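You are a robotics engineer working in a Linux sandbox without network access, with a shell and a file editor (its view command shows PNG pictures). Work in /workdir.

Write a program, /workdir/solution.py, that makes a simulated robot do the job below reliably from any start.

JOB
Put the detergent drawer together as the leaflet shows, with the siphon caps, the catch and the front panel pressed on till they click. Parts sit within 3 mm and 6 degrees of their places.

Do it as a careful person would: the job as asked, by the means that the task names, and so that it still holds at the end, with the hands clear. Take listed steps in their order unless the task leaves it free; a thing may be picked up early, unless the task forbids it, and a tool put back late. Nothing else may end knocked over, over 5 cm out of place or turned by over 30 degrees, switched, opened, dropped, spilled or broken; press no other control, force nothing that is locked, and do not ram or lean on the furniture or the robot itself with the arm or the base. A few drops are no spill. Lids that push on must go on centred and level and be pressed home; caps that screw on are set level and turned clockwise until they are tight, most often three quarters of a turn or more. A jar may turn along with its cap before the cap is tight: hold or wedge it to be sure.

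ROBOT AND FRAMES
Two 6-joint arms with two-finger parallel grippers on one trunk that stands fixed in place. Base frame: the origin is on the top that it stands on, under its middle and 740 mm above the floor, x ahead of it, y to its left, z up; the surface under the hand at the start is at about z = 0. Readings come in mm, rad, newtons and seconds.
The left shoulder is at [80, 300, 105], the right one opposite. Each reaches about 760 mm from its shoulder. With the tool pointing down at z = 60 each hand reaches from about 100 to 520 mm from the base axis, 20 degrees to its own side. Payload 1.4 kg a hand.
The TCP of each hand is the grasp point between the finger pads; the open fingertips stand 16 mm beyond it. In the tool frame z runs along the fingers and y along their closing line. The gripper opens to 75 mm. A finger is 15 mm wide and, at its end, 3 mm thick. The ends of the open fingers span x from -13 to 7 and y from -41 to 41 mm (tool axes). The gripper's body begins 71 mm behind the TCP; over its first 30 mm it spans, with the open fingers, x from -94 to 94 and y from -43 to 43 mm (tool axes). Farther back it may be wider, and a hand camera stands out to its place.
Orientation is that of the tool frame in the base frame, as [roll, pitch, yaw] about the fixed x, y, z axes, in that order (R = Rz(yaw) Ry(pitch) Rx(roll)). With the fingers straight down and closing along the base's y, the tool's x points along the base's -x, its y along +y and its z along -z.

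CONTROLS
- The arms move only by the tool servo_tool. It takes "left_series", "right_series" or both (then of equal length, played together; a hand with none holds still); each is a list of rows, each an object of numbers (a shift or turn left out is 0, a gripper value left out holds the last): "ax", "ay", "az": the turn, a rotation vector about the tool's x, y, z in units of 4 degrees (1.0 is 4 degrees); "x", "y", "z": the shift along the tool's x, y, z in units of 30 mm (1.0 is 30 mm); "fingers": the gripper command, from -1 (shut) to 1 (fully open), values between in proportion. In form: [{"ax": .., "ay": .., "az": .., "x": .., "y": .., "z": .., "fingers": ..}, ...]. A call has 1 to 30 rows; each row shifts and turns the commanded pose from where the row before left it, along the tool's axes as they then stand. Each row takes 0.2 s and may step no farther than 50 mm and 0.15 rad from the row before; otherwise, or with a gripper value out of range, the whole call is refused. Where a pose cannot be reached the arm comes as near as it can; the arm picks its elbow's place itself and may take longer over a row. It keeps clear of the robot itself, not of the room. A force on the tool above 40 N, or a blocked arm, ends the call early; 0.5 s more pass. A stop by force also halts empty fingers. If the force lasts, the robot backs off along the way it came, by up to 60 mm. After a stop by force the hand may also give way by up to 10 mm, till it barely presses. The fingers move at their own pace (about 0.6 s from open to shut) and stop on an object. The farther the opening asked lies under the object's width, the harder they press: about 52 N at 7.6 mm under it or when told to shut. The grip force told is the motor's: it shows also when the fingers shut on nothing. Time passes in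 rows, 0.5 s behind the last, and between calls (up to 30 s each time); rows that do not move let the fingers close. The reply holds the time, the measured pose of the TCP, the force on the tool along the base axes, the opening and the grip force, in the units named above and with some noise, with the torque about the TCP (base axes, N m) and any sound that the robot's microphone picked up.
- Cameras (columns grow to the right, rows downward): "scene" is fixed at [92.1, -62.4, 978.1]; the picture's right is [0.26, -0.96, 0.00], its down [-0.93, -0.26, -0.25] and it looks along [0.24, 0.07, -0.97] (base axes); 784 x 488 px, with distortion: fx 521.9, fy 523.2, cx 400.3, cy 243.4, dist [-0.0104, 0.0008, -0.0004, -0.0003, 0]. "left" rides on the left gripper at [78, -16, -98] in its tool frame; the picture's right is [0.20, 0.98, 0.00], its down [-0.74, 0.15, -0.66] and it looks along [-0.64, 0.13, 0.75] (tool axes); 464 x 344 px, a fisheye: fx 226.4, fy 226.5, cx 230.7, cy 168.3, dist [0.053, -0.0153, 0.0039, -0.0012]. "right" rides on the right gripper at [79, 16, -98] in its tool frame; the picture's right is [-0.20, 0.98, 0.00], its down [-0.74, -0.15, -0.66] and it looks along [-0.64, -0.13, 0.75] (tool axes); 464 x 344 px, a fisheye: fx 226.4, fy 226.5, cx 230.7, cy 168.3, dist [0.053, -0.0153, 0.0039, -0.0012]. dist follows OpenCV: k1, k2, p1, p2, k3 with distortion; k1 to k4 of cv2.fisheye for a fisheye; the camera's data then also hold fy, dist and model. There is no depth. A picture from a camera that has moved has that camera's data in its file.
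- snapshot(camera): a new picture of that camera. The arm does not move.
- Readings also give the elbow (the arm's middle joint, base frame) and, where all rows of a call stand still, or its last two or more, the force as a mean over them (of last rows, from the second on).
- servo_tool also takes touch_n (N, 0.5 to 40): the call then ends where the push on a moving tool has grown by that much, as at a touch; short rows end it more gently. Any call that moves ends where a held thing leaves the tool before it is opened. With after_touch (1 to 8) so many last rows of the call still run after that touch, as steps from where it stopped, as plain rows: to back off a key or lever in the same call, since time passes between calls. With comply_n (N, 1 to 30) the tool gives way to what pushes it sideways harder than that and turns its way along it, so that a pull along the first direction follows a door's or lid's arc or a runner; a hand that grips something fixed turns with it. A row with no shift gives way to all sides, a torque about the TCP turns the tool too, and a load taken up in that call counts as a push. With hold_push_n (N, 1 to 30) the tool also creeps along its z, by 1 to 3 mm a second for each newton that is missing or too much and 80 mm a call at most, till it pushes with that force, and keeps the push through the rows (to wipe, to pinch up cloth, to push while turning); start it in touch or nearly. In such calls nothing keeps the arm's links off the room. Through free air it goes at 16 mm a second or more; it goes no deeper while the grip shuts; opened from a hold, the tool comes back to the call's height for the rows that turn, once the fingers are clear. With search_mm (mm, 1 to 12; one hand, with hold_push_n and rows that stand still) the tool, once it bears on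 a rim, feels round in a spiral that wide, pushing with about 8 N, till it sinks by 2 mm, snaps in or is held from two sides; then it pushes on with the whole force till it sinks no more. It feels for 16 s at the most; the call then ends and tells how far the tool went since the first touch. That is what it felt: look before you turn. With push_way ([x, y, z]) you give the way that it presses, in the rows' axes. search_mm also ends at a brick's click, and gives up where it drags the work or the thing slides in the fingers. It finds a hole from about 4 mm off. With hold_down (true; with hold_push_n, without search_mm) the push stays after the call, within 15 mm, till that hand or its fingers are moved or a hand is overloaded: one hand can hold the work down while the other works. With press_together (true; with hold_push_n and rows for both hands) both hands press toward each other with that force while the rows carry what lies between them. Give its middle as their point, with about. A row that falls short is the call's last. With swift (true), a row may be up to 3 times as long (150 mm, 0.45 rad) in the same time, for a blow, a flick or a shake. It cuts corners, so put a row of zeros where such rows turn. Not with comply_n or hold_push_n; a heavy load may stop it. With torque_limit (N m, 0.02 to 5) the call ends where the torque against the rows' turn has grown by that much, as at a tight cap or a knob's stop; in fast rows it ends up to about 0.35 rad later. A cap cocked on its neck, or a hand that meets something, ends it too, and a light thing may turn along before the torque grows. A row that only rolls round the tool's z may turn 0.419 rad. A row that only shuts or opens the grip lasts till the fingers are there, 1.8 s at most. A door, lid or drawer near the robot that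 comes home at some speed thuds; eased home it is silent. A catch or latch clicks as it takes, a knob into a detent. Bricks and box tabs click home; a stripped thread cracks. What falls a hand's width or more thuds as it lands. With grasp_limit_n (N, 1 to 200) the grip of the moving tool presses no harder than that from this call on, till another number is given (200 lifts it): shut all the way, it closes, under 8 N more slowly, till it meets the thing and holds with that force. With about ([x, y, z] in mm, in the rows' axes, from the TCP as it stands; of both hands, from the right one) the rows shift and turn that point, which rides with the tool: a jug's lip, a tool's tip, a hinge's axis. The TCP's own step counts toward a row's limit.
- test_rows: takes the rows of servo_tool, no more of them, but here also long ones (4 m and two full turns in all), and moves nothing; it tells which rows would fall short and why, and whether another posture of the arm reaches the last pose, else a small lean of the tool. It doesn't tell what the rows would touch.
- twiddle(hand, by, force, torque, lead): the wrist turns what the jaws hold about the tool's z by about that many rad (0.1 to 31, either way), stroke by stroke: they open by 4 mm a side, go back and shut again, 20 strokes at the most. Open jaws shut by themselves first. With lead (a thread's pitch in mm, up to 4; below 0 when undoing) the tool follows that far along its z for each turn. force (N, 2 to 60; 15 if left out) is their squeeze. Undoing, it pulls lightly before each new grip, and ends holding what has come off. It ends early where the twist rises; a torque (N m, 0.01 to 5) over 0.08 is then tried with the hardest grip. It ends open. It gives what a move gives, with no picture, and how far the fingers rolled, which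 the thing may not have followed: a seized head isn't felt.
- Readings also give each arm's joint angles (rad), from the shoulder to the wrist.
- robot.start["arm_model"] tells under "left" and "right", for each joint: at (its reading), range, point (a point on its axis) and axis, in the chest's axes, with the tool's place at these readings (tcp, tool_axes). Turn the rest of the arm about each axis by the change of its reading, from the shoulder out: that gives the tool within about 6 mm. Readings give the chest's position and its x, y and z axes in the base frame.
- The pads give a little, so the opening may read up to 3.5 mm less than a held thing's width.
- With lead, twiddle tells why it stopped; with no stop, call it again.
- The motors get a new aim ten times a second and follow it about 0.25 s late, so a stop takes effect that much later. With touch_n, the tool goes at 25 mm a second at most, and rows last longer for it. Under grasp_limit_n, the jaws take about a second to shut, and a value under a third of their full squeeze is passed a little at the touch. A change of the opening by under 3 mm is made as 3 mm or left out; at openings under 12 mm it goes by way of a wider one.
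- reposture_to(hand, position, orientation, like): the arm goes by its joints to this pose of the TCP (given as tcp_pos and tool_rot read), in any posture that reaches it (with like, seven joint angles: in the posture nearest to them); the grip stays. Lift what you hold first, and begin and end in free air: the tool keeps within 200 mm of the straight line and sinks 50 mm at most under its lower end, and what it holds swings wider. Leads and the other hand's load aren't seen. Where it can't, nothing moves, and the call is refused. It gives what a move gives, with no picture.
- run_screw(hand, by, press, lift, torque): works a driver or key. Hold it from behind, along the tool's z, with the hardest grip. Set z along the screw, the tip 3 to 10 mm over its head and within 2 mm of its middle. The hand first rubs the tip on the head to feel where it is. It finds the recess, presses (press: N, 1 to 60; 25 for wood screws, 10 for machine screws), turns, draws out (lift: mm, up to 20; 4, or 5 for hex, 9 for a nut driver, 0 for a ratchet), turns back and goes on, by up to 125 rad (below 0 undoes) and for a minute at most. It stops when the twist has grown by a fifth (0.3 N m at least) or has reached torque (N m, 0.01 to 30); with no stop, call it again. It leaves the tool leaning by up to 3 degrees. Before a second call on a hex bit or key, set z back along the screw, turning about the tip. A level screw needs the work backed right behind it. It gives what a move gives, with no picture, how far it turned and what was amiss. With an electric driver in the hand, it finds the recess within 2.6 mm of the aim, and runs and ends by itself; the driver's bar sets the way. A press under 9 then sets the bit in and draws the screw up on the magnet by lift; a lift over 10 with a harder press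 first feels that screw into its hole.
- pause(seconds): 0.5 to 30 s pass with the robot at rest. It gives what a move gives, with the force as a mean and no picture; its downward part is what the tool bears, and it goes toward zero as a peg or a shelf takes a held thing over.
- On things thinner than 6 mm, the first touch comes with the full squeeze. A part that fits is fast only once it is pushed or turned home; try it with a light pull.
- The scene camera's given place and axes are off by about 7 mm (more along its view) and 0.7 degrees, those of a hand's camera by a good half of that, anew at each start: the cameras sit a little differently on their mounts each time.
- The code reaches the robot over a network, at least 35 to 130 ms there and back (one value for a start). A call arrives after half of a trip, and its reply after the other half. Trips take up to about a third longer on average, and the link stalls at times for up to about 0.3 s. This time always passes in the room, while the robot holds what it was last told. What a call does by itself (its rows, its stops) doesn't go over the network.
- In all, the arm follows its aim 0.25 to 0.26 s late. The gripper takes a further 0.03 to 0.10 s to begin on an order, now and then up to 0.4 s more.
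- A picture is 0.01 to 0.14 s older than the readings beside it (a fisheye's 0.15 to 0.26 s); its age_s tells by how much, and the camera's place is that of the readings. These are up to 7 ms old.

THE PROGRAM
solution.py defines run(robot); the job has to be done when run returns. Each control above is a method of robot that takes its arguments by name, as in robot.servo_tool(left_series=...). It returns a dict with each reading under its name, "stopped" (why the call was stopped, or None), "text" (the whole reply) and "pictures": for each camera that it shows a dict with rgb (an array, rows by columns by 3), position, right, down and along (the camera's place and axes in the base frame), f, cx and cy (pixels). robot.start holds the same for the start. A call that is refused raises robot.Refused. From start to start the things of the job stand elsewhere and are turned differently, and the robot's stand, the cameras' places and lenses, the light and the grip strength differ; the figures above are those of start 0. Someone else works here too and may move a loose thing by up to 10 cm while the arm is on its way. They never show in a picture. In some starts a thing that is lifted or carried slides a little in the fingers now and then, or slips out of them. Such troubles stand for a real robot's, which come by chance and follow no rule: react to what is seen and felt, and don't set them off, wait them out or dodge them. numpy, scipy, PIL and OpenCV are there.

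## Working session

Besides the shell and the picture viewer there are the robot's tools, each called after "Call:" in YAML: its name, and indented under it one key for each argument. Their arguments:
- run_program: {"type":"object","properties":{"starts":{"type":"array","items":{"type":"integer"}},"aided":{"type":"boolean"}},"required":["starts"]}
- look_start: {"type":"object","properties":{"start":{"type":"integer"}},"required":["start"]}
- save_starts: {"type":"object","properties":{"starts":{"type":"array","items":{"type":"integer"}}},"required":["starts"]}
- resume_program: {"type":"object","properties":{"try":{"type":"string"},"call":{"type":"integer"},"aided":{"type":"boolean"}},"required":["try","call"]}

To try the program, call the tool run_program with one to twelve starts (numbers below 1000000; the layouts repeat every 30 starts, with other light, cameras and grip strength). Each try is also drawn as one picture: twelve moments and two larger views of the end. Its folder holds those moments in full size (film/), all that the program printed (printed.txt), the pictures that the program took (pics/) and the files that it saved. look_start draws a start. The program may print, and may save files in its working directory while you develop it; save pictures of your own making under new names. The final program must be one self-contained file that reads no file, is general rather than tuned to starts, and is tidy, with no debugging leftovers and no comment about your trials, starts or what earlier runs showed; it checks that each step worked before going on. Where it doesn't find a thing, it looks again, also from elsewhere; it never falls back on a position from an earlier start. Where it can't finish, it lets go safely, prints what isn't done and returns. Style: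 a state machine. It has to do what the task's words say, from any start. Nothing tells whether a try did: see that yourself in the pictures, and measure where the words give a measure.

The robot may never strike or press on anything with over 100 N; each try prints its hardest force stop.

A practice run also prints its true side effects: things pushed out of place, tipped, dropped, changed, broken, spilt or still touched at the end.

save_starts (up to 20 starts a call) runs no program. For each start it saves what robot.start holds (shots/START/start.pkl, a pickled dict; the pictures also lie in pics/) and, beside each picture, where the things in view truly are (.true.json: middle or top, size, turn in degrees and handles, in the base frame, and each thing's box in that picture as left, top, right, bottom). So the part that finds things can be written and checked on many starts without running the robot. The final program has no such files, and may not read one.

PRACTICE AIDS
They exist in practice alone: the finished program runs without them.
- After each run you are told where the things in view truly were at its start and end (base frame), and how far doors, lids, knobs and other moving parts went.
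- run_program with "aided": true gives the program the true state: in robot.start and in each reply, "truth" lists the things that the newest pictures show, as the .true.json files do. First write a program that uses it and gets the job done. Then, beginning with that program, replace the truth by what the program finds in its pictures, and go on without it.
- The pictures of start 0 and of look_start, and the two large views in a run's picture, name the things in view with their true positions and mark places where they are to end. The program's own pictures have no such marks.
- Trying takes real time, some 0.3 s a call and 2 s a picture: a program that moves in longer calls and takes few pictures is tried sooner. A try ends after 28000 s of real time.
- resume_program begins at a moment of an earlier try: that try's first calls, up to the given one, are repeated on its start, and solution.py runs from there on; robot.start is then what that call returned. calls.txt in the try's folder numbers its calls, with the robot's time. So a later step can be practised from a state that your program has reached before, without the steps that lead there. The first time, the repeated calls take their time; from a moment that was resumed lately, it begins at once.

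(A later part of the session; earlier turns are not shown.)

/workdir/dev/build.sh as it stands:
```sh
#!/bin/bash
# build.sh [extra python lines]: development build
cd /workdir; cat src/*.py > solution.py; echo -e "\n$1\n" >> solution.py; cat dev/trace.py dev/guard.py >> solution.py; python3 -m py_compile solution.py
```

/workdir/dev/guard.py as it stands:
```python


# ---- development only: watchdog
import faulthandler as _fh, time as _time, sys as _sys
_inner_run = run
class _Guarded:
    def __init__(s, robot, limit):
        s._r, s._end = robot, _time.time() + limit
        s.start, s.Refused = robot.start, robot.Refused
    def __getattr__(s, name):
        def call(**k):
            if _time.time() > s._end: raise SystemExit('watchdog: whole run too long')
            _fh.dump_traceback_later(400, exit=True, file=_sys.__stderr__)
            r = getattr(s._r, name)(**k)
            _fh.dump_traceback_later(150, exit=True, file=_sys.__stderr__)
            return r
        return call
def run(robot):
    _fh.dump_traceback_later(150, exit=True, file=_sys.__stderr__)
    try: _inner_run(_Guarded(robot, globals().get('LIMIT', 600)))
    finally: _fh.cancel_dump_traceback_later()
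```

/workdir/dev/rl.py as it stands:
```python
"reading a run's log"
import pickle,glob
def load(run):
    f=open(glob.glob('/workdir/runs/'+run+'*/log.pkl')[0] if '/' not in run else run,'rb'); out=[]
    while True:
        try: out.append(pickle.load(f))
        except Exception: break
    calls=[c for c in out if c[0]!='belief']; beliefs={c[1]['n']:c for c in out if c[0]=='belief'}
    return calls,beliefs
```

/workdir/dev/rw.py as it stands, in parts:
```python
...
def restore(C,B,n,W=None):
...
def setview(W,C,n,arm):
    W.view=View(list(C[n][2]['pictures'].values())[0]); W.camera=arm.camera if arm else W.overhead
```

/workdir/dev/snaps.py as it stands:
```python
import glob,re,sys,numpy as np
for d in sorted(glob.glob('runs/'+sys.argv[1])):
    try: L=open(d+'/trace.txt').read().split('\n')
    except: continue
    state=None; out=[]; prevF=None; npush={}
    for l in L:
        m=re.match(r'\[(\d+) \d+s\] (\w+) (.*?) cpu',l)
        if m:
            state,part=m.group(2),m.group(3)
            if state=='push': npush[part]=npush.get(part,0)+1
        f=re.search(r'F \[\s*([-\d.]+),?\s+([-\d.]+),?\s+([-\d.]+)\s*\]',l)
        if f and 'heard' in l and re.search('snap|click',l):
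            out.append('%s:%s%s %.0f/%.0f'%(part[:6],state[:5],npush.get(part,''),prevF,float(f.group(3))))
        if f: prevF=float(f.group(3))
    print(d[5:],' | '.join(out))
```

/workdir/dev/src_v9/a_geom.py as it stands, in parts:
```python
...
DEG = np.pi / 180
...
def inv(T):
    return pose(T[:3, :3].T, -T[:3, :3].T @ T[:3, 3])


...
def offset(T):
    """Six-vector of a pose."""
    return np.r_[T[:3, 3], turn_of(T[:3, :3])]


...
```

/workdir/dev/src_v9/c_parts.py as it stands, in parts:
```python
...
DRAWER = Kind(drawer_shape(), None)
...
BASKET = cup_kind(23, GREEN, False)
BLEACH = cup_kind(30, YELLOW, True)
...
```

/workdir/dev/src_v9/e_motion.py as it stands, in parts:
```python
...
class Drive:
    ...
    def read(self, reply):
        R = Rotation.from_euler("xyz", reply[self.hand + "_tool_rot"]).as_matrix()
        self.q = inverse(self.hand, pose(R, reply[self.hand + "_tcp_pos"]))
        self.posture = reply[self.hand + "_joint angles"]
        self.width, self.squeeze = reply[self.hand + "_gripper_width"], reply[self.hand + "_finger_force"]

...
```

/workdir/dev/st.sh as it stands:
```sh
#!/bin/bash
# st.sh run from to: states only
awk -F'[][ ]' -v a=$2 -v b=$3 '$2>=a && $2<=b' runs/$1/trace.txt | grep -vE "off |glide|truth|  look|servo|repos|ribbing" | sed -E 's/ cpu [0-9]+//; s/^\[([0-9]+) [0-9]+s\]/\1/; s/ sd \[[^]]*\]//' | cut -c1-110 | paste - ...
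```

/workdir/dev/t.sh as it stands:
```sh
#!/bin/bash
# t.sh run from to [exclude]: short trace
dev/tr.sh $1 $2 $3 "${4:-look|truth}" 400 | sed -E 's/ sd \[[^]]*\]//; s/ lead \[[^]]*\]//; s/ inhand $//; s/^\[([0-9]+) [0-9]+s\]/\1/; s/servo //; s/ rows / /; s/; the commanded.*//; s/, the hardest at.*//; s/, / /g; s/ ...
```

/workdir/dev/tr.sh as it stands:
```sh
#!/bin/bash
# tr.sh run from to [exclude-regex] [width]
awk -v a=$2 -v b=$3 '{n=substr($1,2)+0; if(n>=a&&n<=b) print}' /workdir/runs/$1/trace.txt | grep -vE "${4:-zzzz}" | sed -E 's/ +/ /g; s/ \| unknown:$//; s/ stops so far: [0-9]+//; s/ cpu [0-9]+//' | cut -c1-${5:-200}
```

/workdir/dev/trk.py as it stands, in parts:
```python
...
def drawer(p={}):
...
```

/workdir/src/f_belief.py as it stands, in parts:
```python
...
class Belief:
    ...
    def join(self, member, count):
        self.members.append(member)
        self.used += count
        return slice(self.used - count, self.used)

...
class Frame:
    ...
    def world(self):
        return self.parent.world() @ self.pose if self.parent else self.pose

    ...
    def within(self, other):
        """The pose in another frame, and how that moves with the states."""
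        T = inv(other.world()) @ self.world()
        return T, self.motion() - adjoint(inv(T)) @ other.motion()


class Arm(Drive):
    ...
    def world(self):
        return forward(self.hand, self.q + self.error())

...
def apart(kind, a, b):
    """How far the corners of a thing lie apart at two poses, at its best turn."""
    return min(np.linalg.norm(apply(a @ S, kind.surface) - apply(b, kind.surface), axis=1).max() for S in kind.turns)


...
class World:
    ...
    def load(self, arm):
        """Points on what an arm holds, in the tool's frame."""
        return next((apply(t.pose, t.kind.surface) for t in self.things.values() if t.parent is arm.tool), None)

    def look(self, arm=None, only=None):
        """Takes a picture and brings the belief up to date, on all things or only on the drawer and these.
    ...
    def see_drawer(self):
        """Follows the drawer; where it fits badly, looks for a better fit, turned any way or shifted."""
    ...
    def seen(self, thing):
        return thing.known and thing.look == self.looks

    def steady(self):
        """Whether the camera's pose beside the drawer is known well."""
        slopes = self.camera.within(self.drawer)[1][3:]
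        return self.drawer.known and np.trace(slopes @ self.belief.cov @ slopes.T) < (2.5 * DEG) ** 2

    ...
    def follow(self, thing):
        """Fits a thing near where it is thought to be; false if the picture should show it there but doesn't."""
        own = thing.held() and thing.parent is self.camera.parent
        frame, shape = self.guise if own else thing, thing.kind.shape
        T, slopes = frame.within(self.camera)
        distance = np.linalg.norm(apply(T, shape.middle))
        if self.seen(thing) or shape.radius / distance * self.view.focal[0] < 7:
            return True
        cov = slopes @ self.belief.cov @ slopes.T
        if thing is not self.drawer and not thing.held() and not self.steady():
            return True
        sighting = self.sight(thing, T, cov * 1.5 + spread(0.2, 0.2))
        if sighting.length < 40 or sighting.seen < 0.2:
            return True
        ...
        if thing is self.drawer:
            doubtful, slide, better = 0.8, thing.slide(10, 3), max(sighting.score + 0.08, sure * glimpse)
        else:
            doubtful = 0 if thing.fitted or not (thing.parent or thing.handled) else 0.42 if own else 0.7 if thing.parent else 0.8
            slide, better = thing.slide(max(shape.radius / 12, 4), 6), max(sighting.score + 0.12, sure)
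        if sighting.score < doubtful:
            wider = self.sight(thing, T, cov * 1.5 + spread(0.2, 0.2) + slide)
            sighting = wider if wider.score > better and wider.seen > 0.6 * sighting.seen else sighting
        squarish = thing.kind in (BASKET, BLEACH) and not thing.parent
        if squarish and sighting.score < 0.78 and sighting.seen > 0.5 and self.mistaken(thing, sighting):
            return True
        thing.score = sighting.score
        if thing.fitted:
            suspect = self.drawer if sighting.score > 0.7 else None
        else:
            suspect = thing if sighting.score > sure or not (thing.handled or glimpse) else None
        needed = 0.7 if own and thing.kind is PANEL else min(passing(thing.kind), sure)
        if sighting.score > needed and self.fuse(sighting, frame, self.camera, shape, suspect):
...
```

```bash
cd /workdir/dev; cat > g2.py <<'E'
from rw import *
import sys
for run,n in (('032_start237',85),('032_start239',84),('027_start188',143)):
    C,B=load(run)[:2]
    for mode in ('normal','panel only','panel then drawer'):
        W,arm,only=restore(C,B,n); setview(W,C,n,arm); W.looks+=1; p=W.things['panel']; h0=p.pose; c0=arm.camera.world(); d0=W.drawer.world()
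        T,sl=p.within(arm.camera); sd=np.sqrt(np.diag(sl@W.belief.cov@sl.T))
        if mode=='normal': W.see_drawer(); c1=offset(inv(c0)@arm.camera.world()); print(run,'sd',sd[:3],sd[3:]/DEG,'cam after drawer',c1[:3],c1[3:]/DEG); W.follow(p)
        else:
            W.follow(p)
            if 'then' in mode: W.see_drawer()
        c1=offset(inv(c0)@arm.camera.world())
        print('  ',mode,'panel %.2f'%p.score,'hand',offset(inv(h0)@p.pose)[:3],'cam',c1[:3],c1[3:]/DEG,'drawer %.2f'%W.drawer.score,W.seen(W.drawer),'%.1f'%apart(DRAWER,d0,W.drawer.world()))
E
python3 g2.py
```

```text
032_start237 sd [3.54 3.35 4.94] [1.18 1.99 1.23] cam after drawer [3.49 0.47 0.55] [ 0.04 -1.12  1.13]
   normal panel 0.65 hand [  5.99   0.88 -11.56] cam [ 3.1   1.24 -0.53] [ 0.22 -0.94  1.13] drawer 0.55 True 0.6
   panel only panel 0.69 hand [ 1.   -0.34 -0.52] cam [ 9.25  4.91 -2.59] [0.98 0.33 1.39] drawer 0.92 False 1.1
   panel then drawer panel 0.69 hand [ 1.   -0.34 -0.52] cam [ 9.25  4.91 -2.59] [0.98 0.33 1.39] drawer 0.92 False 1.1
032_start239 sd [3.55 3.55 3.58] [1.17 1.93 1.21] cam after drawer [-0.5   0.39  1.26] [ 0.05  0.7  -0.51]
   normal panel 0.70 hand [ 2.54  0.1  -2.18] cam [1.   1.02 1.42] [ 0.13  0.72 -0.43] drawer 0.71 True 0.7
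   panel only panel 0.70 hand [ 0.16 -0.27 -0.81] cam [6.17 3.83 3.  ] [ 0.04 -0.08  1.01] drawer 0.92 False 1.1
   panel then drawer panel 0.70 hand [ 0.16 -0.27 -0.81] cam [6.17 3.83 3.  ] [ 0.04 -0.08  1.01] drawer 0.92 False 1.1
027_start188 sd [3.72 3.88 5.05] [1.13 1.93 1.17] cam after drawer [ 2.98 -1.02 -2.23] [ 0.44 -0.1   0.49]
   normal panel 0.61 hand [-3.54  0.35 -0.39] cam [ 3.16 -0.64 -3.46] [ 0.49 -0.16  0.48] drawer 0.61 True 0.2
   panel only panel 0.57 hand [-2.61  0.26  0.26] cam [ 1.21 -1.41 -3.88] [ 0.7  -0.2   0.21] drawer 0.86 False 0.1
   panel then drawer panel 0.57 hand [-4.06  0.8  -0.2 ] cam [ 2.99 -0.81 -3.28] [ 0.44 -0.2   0.55] drawer 0.70 True 0.1
```

```bash
cd /workdir; cp dev/src_v9/f_belief.py src/f_belief.py; python3 - <<'E'
p='src/f_belief.py'; s=open(p).read()
old='''        squarish = thing.kind in (BASKET, BLEACH) and not thing.parent
'''
new='''        if thing is self.drawer and sighting.seen < 0.3 and sighting.score < doubtful:
            return True
'''+old
assert s.count(old)==1
s=s.replace(old,new)
old='''        """Fits a thing near where it is thought to be; false if the picture should show it there but doesn't."""
'''
new='''        """Fits a thing near where it is thought to be; false if the picture should show it there but doesn't.

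        A mere glimpse of the drawer suits too many poses, so it counts only if it fits beyond doubt.
        """
'''
assert s.count(old)==1
open(p,'w').write(s.replace(old,new))
E
cd dev; python3 g2.py | grep normal; cat > g3.py <<'E'
"in looks with a left-out glimpse: is the rest still followed?"
from rw import *
import glob,re,sys,collections
cnt=collections.Counter()
for d in sorted(sum((glob.glob('/workdir/runs/'+p) for p in sys.argv[1:]),[])):
    ls=[m for m in re.finditer(r'\[(\d+) \d+s\] +look \w+ .*?drawer:([\d.]+)/(\d+)%(.*)',open(d+'/trace.txt').read()) if int(m[3])<30 and float(m[2])<0.8]
    if not ls: continue
    C,B=load(d.split('/')[-1])[:2]; W=None; out=[]
    for m in ls:
        n=int(m[1]); W,arm,only=restore(C,B,n,W)
        if not W.drawer.known: continue
        was=set(re.findall(r'(\w+):\d',m[4])); W.look(arm,only); now={t.name.split()[0] for t in W.things.values() if W.seen(t)}
        cnt['all']+=1
        if was-now: out.append('%d%s lost %s steady %d'%(n,arm.hand[0] if arm else 's',','.join(was-now),W.steady())); cnt['lost']+=1
    if out: print(d[-12:],'; '.join(out),flush=True)
print(cnt)
E
timeout 550 python3 g3.py '032*' '029*' '028*19?'
```

```text
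   normal panel 0.69 hand [ 1.   -0.34 -0.52] cam [ 9.25  4.91 -2.59] [0.98 0.33 1.39] drawer 0.92 False 1.1
   normal panel 0.70 hand [ 0.16 -0.27 -0.81] cam [6.17 3.83 3.  ] [ 0.04 -0.08  1.01] drawer 0.92 False 1.1
   normal panel 0.57 hand [-2.61  0.26  0.26] cam [ 1.21 -1.41 -3.88] [ 0.7  -0.2   0.21] drawer 0.86 False 0.1
Counter({'all': 127})
```

```bash
cd /workdir; dev/build.sh "LIMIT=3600\nOVERLAYS=True"; cd dev; timeout 550 python3 smoke.py 0 2>&1 | tail -2
```

```text
[194 0s] finish second cap cpu 19
[196 0s] plans/taps panel:3/3 catch:1/0 gate:1/0 basket:1/0 bleach:1/0 softener:1/0 first:1/0 second:2/0
```

Call:
run_program:
  starts: [240,241,242,243,244,245,267,269,297,299,263,259]
  aided: true

```text
start 240: the program ran to its end; ended at 691 s after 376 calls; force stops 0; side effects: none; picture: runs/033_start240/film.png
truly, at the start (base frame, mm): detergent drawer middle [278.0, 41.0, 23.0], turned -73.0 degrees; softener cup middle [57.0, -114.0, 28.0], turned -145.0 degrees; bleach cup middle [472.0, -24.0, 28.0], turned -19.0 degrees; tablet basket middle [310.0, 374.0, 28.0], turned 64.0 degrees; liquid gate middle [348.0, -260.0, 37.0], turned -90.0 degrees; siphon cap middle [241.0, -213.0, 34.0], turned -108.0 degrees; siphon cap middle [347.0, -171.0, 14.0], turned -56.0 degrees; release catch middle [316.0, -101.0, 14.0], turned -91.0 degrees; drawer front panel middle [234.0, 243.0, 15.0], turned 159.0 degrees; detergent drawer leaflet middle [654.0, 38.0, 133.0], turned -93.0 degrees
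truly, at the end (base frame, mm): detergent drawer middle [279.0, 44.0, 23.0], turned -72.0 degrees; softener cup middle [231.0, -9.0, 32.0], turned -72.0 degrees; bleach cup middle [316.0, 18.0, 32.0], turned 108.0 degrees; tablet basket middle [197.0, 50.0, 32.0], turned -72.0 degrees; liquid gate middle [332.0, 93.0, 35.0], turned -73.0 degrees; siphon cap middle [231.0, -9.0, 43.0], turned 66.0 degrees; siphon cap middle [316.0, 18.0, 43.0], turned -163.0 degrees; release catch middle [378.0, 38.0, 48.0], turned -71.0 degrees; drawer front panel middle [160.0, 6.0, 36.0], turned -72.0 degrees
halted: left arm: it fell short
[15 48s] recover panel cpu 15
[16 50s] inspect panel cpu 15
[373 680s] finish second cap cpu 80
[375 691s] plans/taps panel:4/3 catch:1/2 gate:1/0 basket:1/0 bleach:1/0 softener:1/0 first:2/0 second:1/0

start 241: the program ran to its end; ended at 910 s after 512 calls; force stops 0; side effects: none; picture: runs/033_start241/film.png
truly, at the start (base frame, mm): detergent drawer middle [372.0, 3.0, 23.0], turned -93.0 degrees; softener cup middle [132.0, -94.0, 28.0], turned 139.0 degrees; bleach cup middle [442.0, 161.0, 28.0], turned -57.0 degrees; tablet basket middle [549.0, 34.0, 28.0], turned 9.0 degrees; liquid gate middle [398.0, -310.0, 37.0], turned -90.0 degrees; siphon cap middle [333.0, -229.0, 14.0], turned 23.0 degrees; siphon cap middle [541.0, -116.0, 14.0], turned 125.0 degrees; release catch middle [335.0, -110.0, 14.0], turned -61.0 degrees; drawer front panel middle [304.0, 233.0, 15.0], turned 94.0 degrees; detergent drawer leaflet middle [708.0, 37.0, 133.0], turned -88.0 degrees
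truly, at the end (base frame, mm): detergent drawer middle [375.0, 0.0, 23.0], turned -93.0 degrees; softener cup middle [313.0, -34.0, 32.0], turned -93.0 degrees; bleach cup middle [400.0, -37.0, 32.0], turned -93.0 degrees; tablet basket middle [301.0, 33.0, 32.0], turned -93.0 degrees; liquid gate middle [442.0, 26.0, 35.0], turned 87.0 degrees; siphon cap middle [400.0, -37.0, 43.0], turned 74.0 degrees; siphon cap middle [313.0, -34.0, 43.0], turned 106.0 degrees; release catch middle [466.0, -41.0, 48.0], turned -93.0 degrees; drawer front panel middle [250.0, 6.0, 36.0], turned -93.0 degrees
halted: left arm: stopped in row 16 (left hand): the held thing left the tool; the commanded pose is now the measured one
[45 91s] recover panel cpu 18
[45 91s] lose panel cpu 18
[46 93s] search panel cpu 18
[89 178s]   NO ROUTE right
[164 294s] push catch cpu 44
halted: right arm: stopped in row 10 (right hand): the held thing left the tool; the commanded pose is now the measured one
[299 511s] recover softener cup cpu 61
[299 511s] lose softener cup cpu 61
[300 513s] search softener cup cpu 61
[508 895s] finish second cap cpu 112
[511 910s] plans/taps panel:4/3 catch:1/0 gate:1/0 basket:1/0 bleach:1/0 softener:3/0 first:2/0 second:3/0

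start 242: the program ran to its end; ended at 790 s after 454 calls; force stops 0; side effects: none; picture: runs/033_start242/film.png
truly, at the start (base frame, mm): detergent drawer middle [342.0, 124.0, 23.0], turned -90.0 degrees; softener cup middle [526.0, 73.0, 28.0], turned -152.0 degrees; bleach cup middle [358.0, 366.0, 28.0], turned -31.0 degrees; tablet basket middle [486.0, 383.0, 28.0], turned 35.0 degrees; liquid gate middle [398.0, -160.0, 37.0], turned -90.0 degrees; siphon cap middle [205.0, -109.0, 14.0], turned -62.0 degrees; siphon cap middle [434.0, -57.0, 14.0], turned 10.0 degrees; release catch middle [424.0, 6.0, 10.0], turned 12.0 degrees; drawer front panel middle [224.0, 270.0, 15.0], turned -2.0 degrees; detergent drawer leaflet middle [696.0, 153.0, 133.0], turned -92.0 degrees
truly, at the end (base frame, mm): detergent drawer middle [347.0, 122.0, 23.0], turned -91.0 degrees; softener cup middle [285.0, 87.0, 32.0], turned -91.0 degrees; bleach cup middle [373.0, 86.0, 32.0], turned -91.0 degrees; tablet basket middle [270.0, 153.0, 32.0], turned 89.0 degrees; liquid gate middle [411.0, 150.0, 35.0], turned -91.0 degrees; siphon cap middle [373.0, 86.0, 43.0], turned -168.0 degrees; siphon cap middle [285.0, 87.0, 43.0], turned -151.0 degrees; release catch middle [438.0, 84.0, 48.0], turned 89.0 degrees; drawer front panel middle [221.0, 124.0, 36.0], turned -91.0 degrees
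[450 774s] finish second cap cpu 94
[453 790s] plans/taps panel:3/3 catch:2/0 gate:1/3 basket:1/0 bleach:1/0 softener:1/0 first:2/0 second:2/0

start 243: the program ran to its end; ended at 779 s after 444 calls; force stops 0; side effects: none; picture: runs/033_start243/film.png
truly, at the start (base frame, mm): detergent drawer middle [310.0, 14.0, 23.0], turned -71.0 degrees; softener cup middle [300.0, -149.0, 28.0], turned 117.0 degrees; bleach cup middle [341.0, 259.0, 28.0], turned -72.0 degrees; tablet basket middle [531.0, 207.0, 28.0], turned -55.0 degrees; liquid gate middle [398.0, -310.0, 37.0], turned -90.0 degrees; siphon cap middle [160.0, -153.0, 14.0], turned -93.0 degrees; siphon cap middle [529.0, -91.0, 14.0], turned 30.0 degrees; release catch middle [527.0, -4.0, 14.0], turned -83.0 degrees; drawer front panel middle [246.0, 224.0, 15.0], turned 92.0 degrees; detergent drawer leaflet middle [712.0, -42.0, 133.0], turned -90.0 degrees
truly, at the end (base frame, mm): detergent drawer middle [307.0, 17.0, 23.0], turned -70.0 degrees; softener cup middle [262.0, -38.0, 32.0], turned 110.0 degrees; bleach cup middle [345.0, -9.0, 32.0], turned -70.0 degrees; tablet basket middle [225.0, 19.0, 32.0], turned -70.0 degrees; liquid gate middle [358.0, 66.0, 35.0], turned 109.0 degrees; siphon cap middle [345.0, -9.0, 43.0], turned -134.0 degrees; siphon cap middle [262.0, -38.0, 43.0], turned -55.0 degrees; release catch middle [406.0, 13.0, 48.0], turned -71.0 degrees; drawer front panel middle [189.0, -25.0, 36.0], turned -70.0 degrees
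[440 764s] finish second cap cpu 97
[443 779s] plans/taps panel:3/3 catch:1/0 gate:1/0 basket:1/0 bleach:1/0 softener:1/0 first:3/0 second:2/0

start 244: the program ran to its end; ended at 781 s after 439 calls; force stops 0; side effects: none; picture: runs/033_start244/film.png
truly, at the start (base frame, mm): detergent drawer middle [347.0, 60.0, 23.0], turned -98.0 degrees; softener cup middle [161.0, -123.0, 28.0], turned -139.0 degrees; bleach cup middle [464.0, 238.0, 28.0], turned -18.0 degrees; tablet basket middle [556.0, 384.0, 28.0], turned -63.0 degrees; liquid gate middle [398.0, -210.0, 37.0], turned -90.0 degrees; siphon cap middle [323.0, -177.0, 14.0], turned -158.0 degrees; siphon cap middle [463.0, -141.0, 34.0], turned -79.0 degrees; release catch middle [510.0, -20.0, 10.0], turned -162.0 degrees; drawer front panel middle [266.0, 211.0, 15.0], turned 6.0 degrees; detergent drawer leaflet middle [670.0, 53.0, 133.0], turned -83.0 degrees
truly, at the end (base frame, mm): detergent drawer middle [352.0, 58.0, 23.0], turned -98.0 degrees; softener cup middle [285.0, 30.0, 32.0], turned -98.0 degrees; bleach cup middle [373.0, 18.0, 32.0], turned -98.0 degrees; tablet basket middle [280.0, 96.0, 32.0], turned -98.0 degrees; liquid gate middle [420.0, 78.0, 35.0], turned -98.0 degrees; siphon cap middle [373.0, 18.0, 43.0], turned 166.0 degrees; siphon cap middle [285.0, 30.0, 43.0], turned -175.0 degrees; release catch middle [438.0, 9.0, 48.0], turned -98.0 degrees; drawer front panel middle [227.0, 74.0, 36.0], turned -98.0 degrees
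halted: right arm: stopped in row 3 (right hand): the arm was blocked; the commanded pose is now the measured one
[171 321s] recover catch cpu 45
halted: left arm: stopped in row 11 (left hand): the held thing left the tool; the commanded pose is now the measured one
[355 626s] recover first cap cpu 87
[355 626s] lose first cap cpu 87
[356 627s] search first cap cpu 87
[435 767s] finish second cap cpu 98
[438 781s] plans/taps panel:3/3 catch:3/0 gate:1/1 basket:1/0 bleach:1/0 softener:1/0 first:2/0 second:1/0

start 245: the program ran to its end; ended at 669 s after 358 calls; force stops 0; side effects: none; picture: runs/033_start245/film.png
truly, at the start (base frame, mm): detergent drawer middle [282.0, 110.0, 23.0], turned -90.0 degrees; softener cup middle [127.0, -23.0, 28.0], turned -55.0 degrees; bleach cup middle [338.0, 489.0, 28.0], turned 89.0 degrees; tablet basket middle [423.0, 389.0, 28.0], turned -176.0 degrees; liquid gate middle [348.0, -210.0, 37.0], turned -90.0 degrees; siphon cap middle [159.0, -104.0, 34.0], turned -115.0 degrees; siphon cap middle [276.0, -112.0, 34.0], turned -58.0 degrees; release catch middle [332.0, -90.0, 14.0], turned -70.0 degrees; drawer front panel middle [321.0, 316.0, 15.0], turned 75.0 degrees; detergent drawer leaflet middle [588.0, 32.0, 133.0], turned -85.0 degrees
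truly, at the end (base frame, mm): detergent drawer middle [287.0, 109.0, 23.0], turned -90.0 degrees; softener cup middle [226.0, 71.0, 32.0], turned 90.0 degrees; bleach cup middle [314.0, 73.0, 32.0], turned -89.0 degrees; tablet basket middle [210.0, 138.0, 32.0], turned -90.0 degrees; liquid gate middle [352.0, 139.0, 35.0], turned -90.0 degrees; siphon cap middle [314.0, 73.0, 43.0], turned 65.0 degrees; siphon cap middle [226.0, 71.0, 43.0], turned 86.0 degrees; release catch middle [379.0, 73.0, 48.0], turned 90.0 degrees; drawer front panel middle [161.0, 108.0, 36.0], turned -90.0 degrees
[312 576s] inspect second cap cpu 71
[354 653s] finish second cap cpu 86
[357 669s] plans/taps panel:3/3 catch:1/0 gate:1/0 basket:1/0 bleach:2/0 softener:1/0 first:1/0 second:2/0

start 267: the program ran to its end; ended at 917 s after 516 calls; force stops 0; side effects: none; picture: runs/033_start267/film.png
truly, at the start (base frame, mm): detergent drawer middle [360.0, 0.0, 23.0], turned -90.0 degrees; softener cup middle [182.0, -138.0, 28.0], turned -100.0 degrees; bleach cup middle [463.0, 207.0, 28.0], turned 106.0 degrees; tablet basket middle [564.0, 325.0, 28.0], turned -90.0 degrees; liquid gate middle [398.0, -310.0, 37.0], turned -90.0 degrees; siphon cap middle [276.0, -193.0, 34.0], turned -100.0 degrees; siphon cap middle [360.0, -235.0, 14.0], turned -174.0 degrees; release catch middle [371.0, -125.0, 10.0], turned -90.0 degrees; drawer front panel middle [286.0, 171.0, 15.0], turned -14.0 degrees; detergent drawer leaflet middle [617.0, -96.0, 133.0], turned -93.0 degrees
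truly, at the end (base frame, mm): detergent drawer middle [368.0, 1.0, 23.0], turned -91.0 degrees; softener cup middle [306.0, -34.0, 32.0], turned -91.0 degrees; bleach cup middle [395.0, -36.0, 32.0], turned 89.0 degrees; tablet basket middle [292.0, 32.0, 32.0], turned -91.0 degrees; liquid gate middle [434.0, 29.0, 35.0], turned -91.0 degrees; siphon cap middle [306.0, -34.0, 43.0], turned 37.0 degrees; siphon cap middle [395.0, -36.0, 43.0], turned 139.0 degrees; release catch middle [460.0, -37.0, 48.0], turned -90.0 degrees; drawer front panel middle [243.0, 3.0, 36.0], turned -91.0 degrees
[513 906s] finish second cap cpu 107
[515 917s] plans/taps panel:3/3 catch:2/0 gate:2/6 basket:1/0 bleach:1/0 softener:1/0 first:3/0 second:1/2

start 269: the program ran to its end; ended at 653 s after 337 calls; force stops 0; side effects: none; picture: runs/033_start269/film.png
truly, at the start (base frame, mm): detergent drawer middle [353.0, -11.0, 23.0], turned -88.0 degrees; softener cup middle [164.0, -338.0, 28.0], turned 90.0 degrees; bleach cup middle [253.0, 266.0, 28.0], turned -123.0 degrees; tablet basket middle [363.0, 248.0, 28.0], turned -125.0 degrees; liquid gate middle [398.0, -310.0, 37.0], turned -90.0 degrees; siphon cap middle [198.0, -240.0, 34.0], turned -114.0 degrees; siphon cap middle [464.0, -161.0, 34.0], turned -65.0 degrees; release catch middle [372.0, -180.0, 14.0], turned -73.0 degrees; drawer front panel middle [269.0, 121.0, 15.0], turned 4.0 degrees; detergent drawer leaflet middle [619.0, -76.0, 133.0], turned -84.0 degrees
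truly, at the end (base frame, mm): detergent drawer middle [355.0, -7.0, 23.0], turned -88.0 degrees; softener cup middle [294.0, -45.0, 32.0], turned -88.0 degrees; bleach cup middle [383.0, -42.0, 32.0], turned 92.0 degrees; tablet basket middle [277.0, 19.0, 32.0], turned 92.0 degrees; liquid gate middle [419.0, 25.0, 35.0], turned 92.0 degrees; siphon cap middle [383.0, -42.0, 43.0], turned 117.0 degrees; siphon cap middle [294.0, -45.0, 43.0], turned -47.0 degrees; release catch middle [448.0, -40.0, 48.0], turned 92.0 degrees; drawer front panel middle [229.0, -12.0, 36.0], turned -88.0 degrees
[334 642s] finish second cap cpu 75
[336 653s] plans/taps panel:3/3 catch:1/0 gate:1/0 basket:1/0 bleach:1/0 softener:1/0 first:1/0 second:1/0

start 297: the program ran to its end; ended at 782 s after 417 calls; force stops 0; side effects: none; picture: runs/033_start297/film.png
truly, at the start (base frame, mm): detergent drawer middle [360.0, 0.0, 23.0], turned -90.0 degrees; softener cup middle [182.0, -138.0, 28.0], turned -100.0 degrees; bleach cup middle [463.0, 207.0, 28.0], turned 106.0 degrees; tablet basket middle [564.0, 325.0, 28.0], turned -90.0 degrees; liquid gate middle [398.0, -310.0, 37.0], turned -90.0 degrees; siphon cap middle [276.0, -193.0, 34.0], turned -100.0 degrees; siphon cap middle [360.0, -235.0, 14.0], turned -174.0 degrees; release catch middle [371.0, -125.0, 10.0], turned -90.0 degrees; drawer front panel middle [286.0, 171.0, 15.0], turned -14.0 degrees; detergent drawer leaflet middle [617.0, -96.0, 133.0], turned -93.0 degrees
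truly, at the end (base frame, mm): detergent drawer middle [363.0, 5.0, 23.0], turned -89.0 degrees; softener cup middle [302.0, -32.0, 32.0], turned -89.0 degrees; bleach cup middle [390.0, -32.0, 32.0], turned 91.0 degrees; tablet basket middle [287.0, 33.0, 32.0], turned -89.0 degrees; liquid gate middle [427.0, 35.0, 35.0], turned -90.0 degrees; siphon cap middle [302.0, -32.0, 43.0], turned -79.0 degrees; siphon cap middle [390.0, -32.0, 43.0], turned 140.0 degrees; release catch middle [456.0, -30.0, 48.0], turned -89.0 degrees; drawer front panel middle [238.0, 3.0, 36.0], turned -89.0 degrees
[414 770s] finish second cap cpu 93
[416 781s] plans/taps panel:3/3 catch:2/0 gate:1/0 basket:2/0 bleach:1/0 softener:1/0 first:3/0 second:1/0

start 299: the program ran to its end; ended at 662 s after 360 calls; force stops 0; side effects: none; picture: runs/033_start299/film.png
truly, at the start (base frame, mm): detergent drawer middle [353.0, -11.0, 23.0], turned -88.0 degrees; softener cup middle [164.0, -338.0, 28.0], turned 90.0 degrees; bleach cup middle [253.0, 266.0, 28.0], turned -123.0 degrees; tablet basket middle [363.0, 248.0, 28.0], turned -125.0 degrees; liquid gate middle [398.0, -310.0, 37.0], turned -90.0 degrees; siphon cap middle [198.0, -240.0, 34.0], turned -114.0 degrees; siphon cap middle [464.0, -161.0, 34.0], turned -65.0 degrees; release catch middle [372.0, -180.0, 14.0], turned -73.0 degrees; drawer front panel middle [269.0, 121.0, 15.0], turned 4.0 degrees; detergent drawer leaflet middle [619.0, -76.0, 133.0], turned -84.0 degrees
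truly, at the end (base frame, mm): detergent drawer middle [362.0, -16.0, 23.0], turned -88.0 degrees; softener cup middle [301.0, -53.0, 32.0], turned -88.0 degrees; bleach cup middle [390.0, -51.0, 32.0], turned 92.0 degrees; tablet basket middle [285.0, 12.0, 32.0], turned 91.0 degrees; liquid gate middle [427.0, 16.0, 35.0], turned 92.0 degrees; siphon cap middle [390.0, -51.0, 43.0], turned -82.0 degrees; siphon cap middle [301.0, -53.0, 43.0], turned -39.0 degrees; release catch middle [455.0, -50.0, 48.0], turned 91.0 degrees; drawer front panel middle [237.0, -19.0, 36.0], turned -88.0 degrees
[357 651s] finish second cap cpu 73
[359 662s] plans/taps panel:3/3 catch:1/0 gate:1/0 basket:1/0 bleach:1/0 softener:1/0 first:1/0 second:1/0

start 263: the program ran to its end; ended at 650 s after 355 calls; force stops 0; side effects: none; picture: runs/033_start263/film.png
truly, at the start (base frame, mm): detergent drawer middle [347.0, 10.0, 23.0], turned -62.0 degrees; softener cup middle [547.0, -257.0, 28.0], turned 106.0 degrees; bleach cup middle [459.0, 240.0, 28.0], turned -151.0 degrees; tablet basket middle [109.0, 165.0, 28.0], turned 156.0 degrees; liquid gate middle [398.0, -310.0, 37.0], turned -90.0 degrees; siphon cap middle [231.0, -171.0, 14.0], turned 35.0 degrees; siphon cap middle [462.0, -230.0, 34.0], turned -90.0 degrees; release catch middle [470.0, -145.0, 14.0], turned -63.0 degrees; drawer front panel middle [313.0, 256.0, 36.0], turned -85.0 degrees; detergent drawer leaflet middle [633.0, 20.0, 133.0], turned -95.0 degrees
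truly, at the end (base frame, mm): detergent drawer middle [352.0, 9.0, 23.0], turned -60.0 degrees; softener cup middle [316.0, -52.0, 32.0], turned -60.0 degrees; bleach cup middle [393.0, -9.0, 32.0], turned 120.0 degrees; tablet basket middle [271.0, -3.0, 32.0], turned 121.0 degrees; liquid gate middle [393.0, 67.0, 35.0], turned -61.0 degrees; siphon cap middle [316.0, -52.0, 43.0], turned -56.0 degrees; siphon cap middle [393.0, -9.0, 43.0], turned -74.0 degrees; release catch middle [450.0, 23.0, 48.0], turned -60.0 degrees; drawer front panel middle [242.0, -53.0, 36.0], turned -60.0 degrees
[352 638s] finish second cap cpu 73
[354 650s] plans/taps panel:1/3 catch:1/0 gate:1/0 basket:1/0 bleach:2/0 softener:1/0 first:1/0 second:3/0

start 259: the program ran to its end; ended at 659 s after 370 calls; force stops 0; side effects: none; picture: runs/033_start259/film.png
truly, at the start (base frame, mm): detergent drawer middle [361.0, 28.0, 23.0], turned -101.0 degrees; softener cup middle [221.0, -270.0, 28.0], turned -147.0 degrees; bleach cup middle [524.0, 202.0, 28.0], turned -137.0 degrees; tablet basket middle [372.0, 207.0, 28.0], turned -60.0 degrees; liquid gate middle [398.0, -310.0, 37.0], turned -90.0 degrees; siphon cap middle [162.0, -173.0, 34.0], turned -97.0 degrees; siphon cap middle [463.0, -230.0, 14.0], turned 94.0 degrees; release catch middle [333.0, -152.0, 14.0], turned -123.0 degrees; drawer front panel middle [219.0, 224.0, 36.0], turned -77.0 degrees; detergent drawer leaflet middle [702.0, 2.0, 133.0], turned -91.0 degrees
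truly, at the end (base frame, mm): detergent drawer middle [369.0, 23.0, 23.0], turned -101.0 degrees; softener cup middle [302.0, -1.0, 32.0], turned 79.0 degrees; bleach cup middle [389.0, -18.0, 32.0], turned -101.0 degrees; tablet basket middle [300.0, 68.0, 32.0], turned -101.0 degrees; liquid gate middle [439.0, 39.0, 35.0], turned 79.0 degrees; siphon cap middle [389.0, -18.0, 43.0], turned 74.0 degrees; siphon cap middle [302.0, -1.0, 43.0], turned 72.0 degrees; release catch middle [452.0, -30.0, 48.0], turned -101.0 degrees; drawer front panel middle [246.0, 48.0, 36.0], turned -102.0 degrees
[95 177s] push catch cpu 21
[366 644s] finish second cap cpu 70
[369 659s] plans/taps panel:1/3 catch:1/0 gate:1/0 basket:1/0 bleach:1/0 softener:1/0 first:1/0 second:2/0
```

```bash
cd /workdir; for d in runs/033_*; do echo -n "${d##*start}:$(grep -c 'heard: .*snap' $d/trace.txt) "; done; echo; grep -h "no click\|not done" runs/033_*/printed.txt; python3 dev/snaps.py '033*' | cut -c1-120; diff -r dev/src_v9 src; grep -h "drawer(" runs/033_start2{67,69,97,99}/trace.txt | wc -l
```

```text
240:4 241:4 242:4 243:4 244:4 245:4 259:4 263:4 267:4 269:4 297:4 299:4 
033_start240 panel:press 9/18 | catch:press 17/20 | first :press 15/19 | second:press 18/22
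033_start241 panel:press 9/15 | catch:push1 24/28 | first :press 16/22 | second:press 20/24
033_start242 panel:lower 0/11 | catch:press 24/28 | first :press 14/18 | second:press 24/28
033_start243 panel:press 7/14 | catch:press 20/24 | first :press 18/21 | second:press 20/24
033_start244 panel:lower 1/10 | catch:press 20/3 | first :press 11/16 | second:press 18/20
033_start245 panel:lower 1/11 | catch:press 17/22 | first :press 22/24 | second:press 13/20
033_start259 panel:press 10/18 | catch:push1 23/27 | first :press 18/23 | second:press 16/20
033_start263 panel:press 13/17 | catch:press 16/20 | first :press 22/26 | second:press 17/21
033_start267 panel:press 11/16 | catch:press 25/29 | first :press 16/21 | second:press 18/20
033_start269 panel:press 9/16 | catch:press 26/29 | first :press 21/24 | second:press 14/18
033_start297 panel:press 8/15 | catch:press 17/23 | first :press 12/17 | second:press 18/22
033_start299 panel:press 7/12 | catch:press 20/22 | first :press 12/17 | second:press 19/22
diff -r dev/src_v9/f_belief.py src/f_belief.py
362c362,365
<         """Fits a thing near where it is thought to be; false if the picture should show it there but doesn't."""
---
>         """Fits a thing near where it is thought to be; false if the picture should show it there but doesn't.
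> 
>         A mere glimpse of the drawer suits too many poses, so it counts only if it fits beyond doubt.
>         """
383a387,388
>         if thing is self.drawer and sighting.seen < 0.3 and sighting.score < doubtful:
>             return True
diff -r dev/src_v9/h_job.py src/h_job.py
25,26c25,27
< PRESS_IN_GRIP, PRESS_WITH_TIPS, PRESS_LIGHTLY = 26, 35, 12  # N
< MOST_PLANS, MOST_TAPS, MOST_PUSHES, MOST_HALTS = 20, 12, 2, 30
---
> PRESS_IN_GRIP, PRESS_LIGHTLY = 26, 12  # N
> PRESS_WITH_TIPS = (35, 40, 45)  # N, for one push after the other
> MOST_PLANS, MOST_TAPS, MOST_PUSHES, MOST_HALTS = 20, 12, len(PRESS_WITH_TIPS), 30
582c583
<                 self.bear_down(tip, PRESS_WITH_TIPS if self.step.clicks else PRESS_LIGHTLY)
---
>                 self.bear_down(tip, PRESS_WITH_TIPS[self.pushes - 1] if self.step.clicks else PRESS_LIGHTLY)
415
```

```bash
cd /workdir; dev/st.sh 033_start267 175 300 1700; echo; dev/t.sh 033_start240 12 16 | cut -c1-150
```

```text
181 plan gate|181 plan gate right w 36 pad [ 0.  4. 61.] -21 -30 [ 433. -291.   42.] final|181 reach gate|184 straddle gate|190   sink to 0.3 got 0.4|191 grip gate|193 carry gate|196 watch gate|199 enter gate|212   sink to 34.0 got 37.2|212 lower gate|213   sink to -3.0 got 16.9|213 start_over gate|214 carry gate|218 watch gate|221 enter gate|234   sink to 34.0 got 41.6|234 start_over gate|235 carry gate|239 watch gate|242 enter gate|246   sink to 34.0 got 42.5|246 enter gate|253   sink to 34.0 got 35.5|253 lower gate|254   sink to -3.0 got 9.7|254 release gate|259 check gate|260 checked gate taps 6 [ 0.04 -0.27  0.4  -1.02 -0.6   0.85]  accept|260 accept gate|260 next_step gate|260 plan basket|260 plan basket left w 50 pad [ 0.  0. 57.] -15 -15 [559. 350.  28.] final|260 reach basket|263 straddle basket|271   sink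 to 0.3 got 0.8|272 grip basket|274 carry basket|278 watch basket|281 enter basket|288   sink to 34.0 got 34.0|288 lower basket|289   sink to -3.0 got 1.0|289 release basket|294 check basket|295 checked basket taps 0 [ 0.11  0.21  0.38 -0.09  0.04  0.27]  accept|295 accept basket|295 next_step basket|295 plan bleach cup|295 plan bleach cup left w 50 pad [ 0.  0. 57.] -30 -30 [464. 227.  28.] final|295 reach bleach cup|298 straddle bleach cup

12 search
12 next_step
12 plan panel
12 plan panel left w 11 pad [72. 14. 38.] +45 -45 [240. 242. 15.] [379. 245. 0.]
12 reach panel
13 l 21 [170.0 276.0 99.9] F [0.1 1.3 1.5] w 74.5 0.0 
14 straddle panel
15 l 8 [169.2 275.3 99.9] F [0.0 1.4 1.7] w 31.0 0.0 
15 recover panel
16 l 5 [165.0 272.3 104.4] F [-0.4 1.5 -2.2] w 31.0 0.1 
16 inspect panel
```

```bash
cd /workdir; rm -rf dev/src_v10; cp -r src dev/src_v10; cat src/*.py > solution.py; python3 -m py_compile solution.py && cp solution.py dev/final_034.py; grep -cE "open\(|pickle|truth|LIMIT|OVERLAYS" solution.py; tail -4 solution.py; wc -l solution.py
```

```text
0


def run(robot):
    Job(robot).run()
2376 solution.py
```

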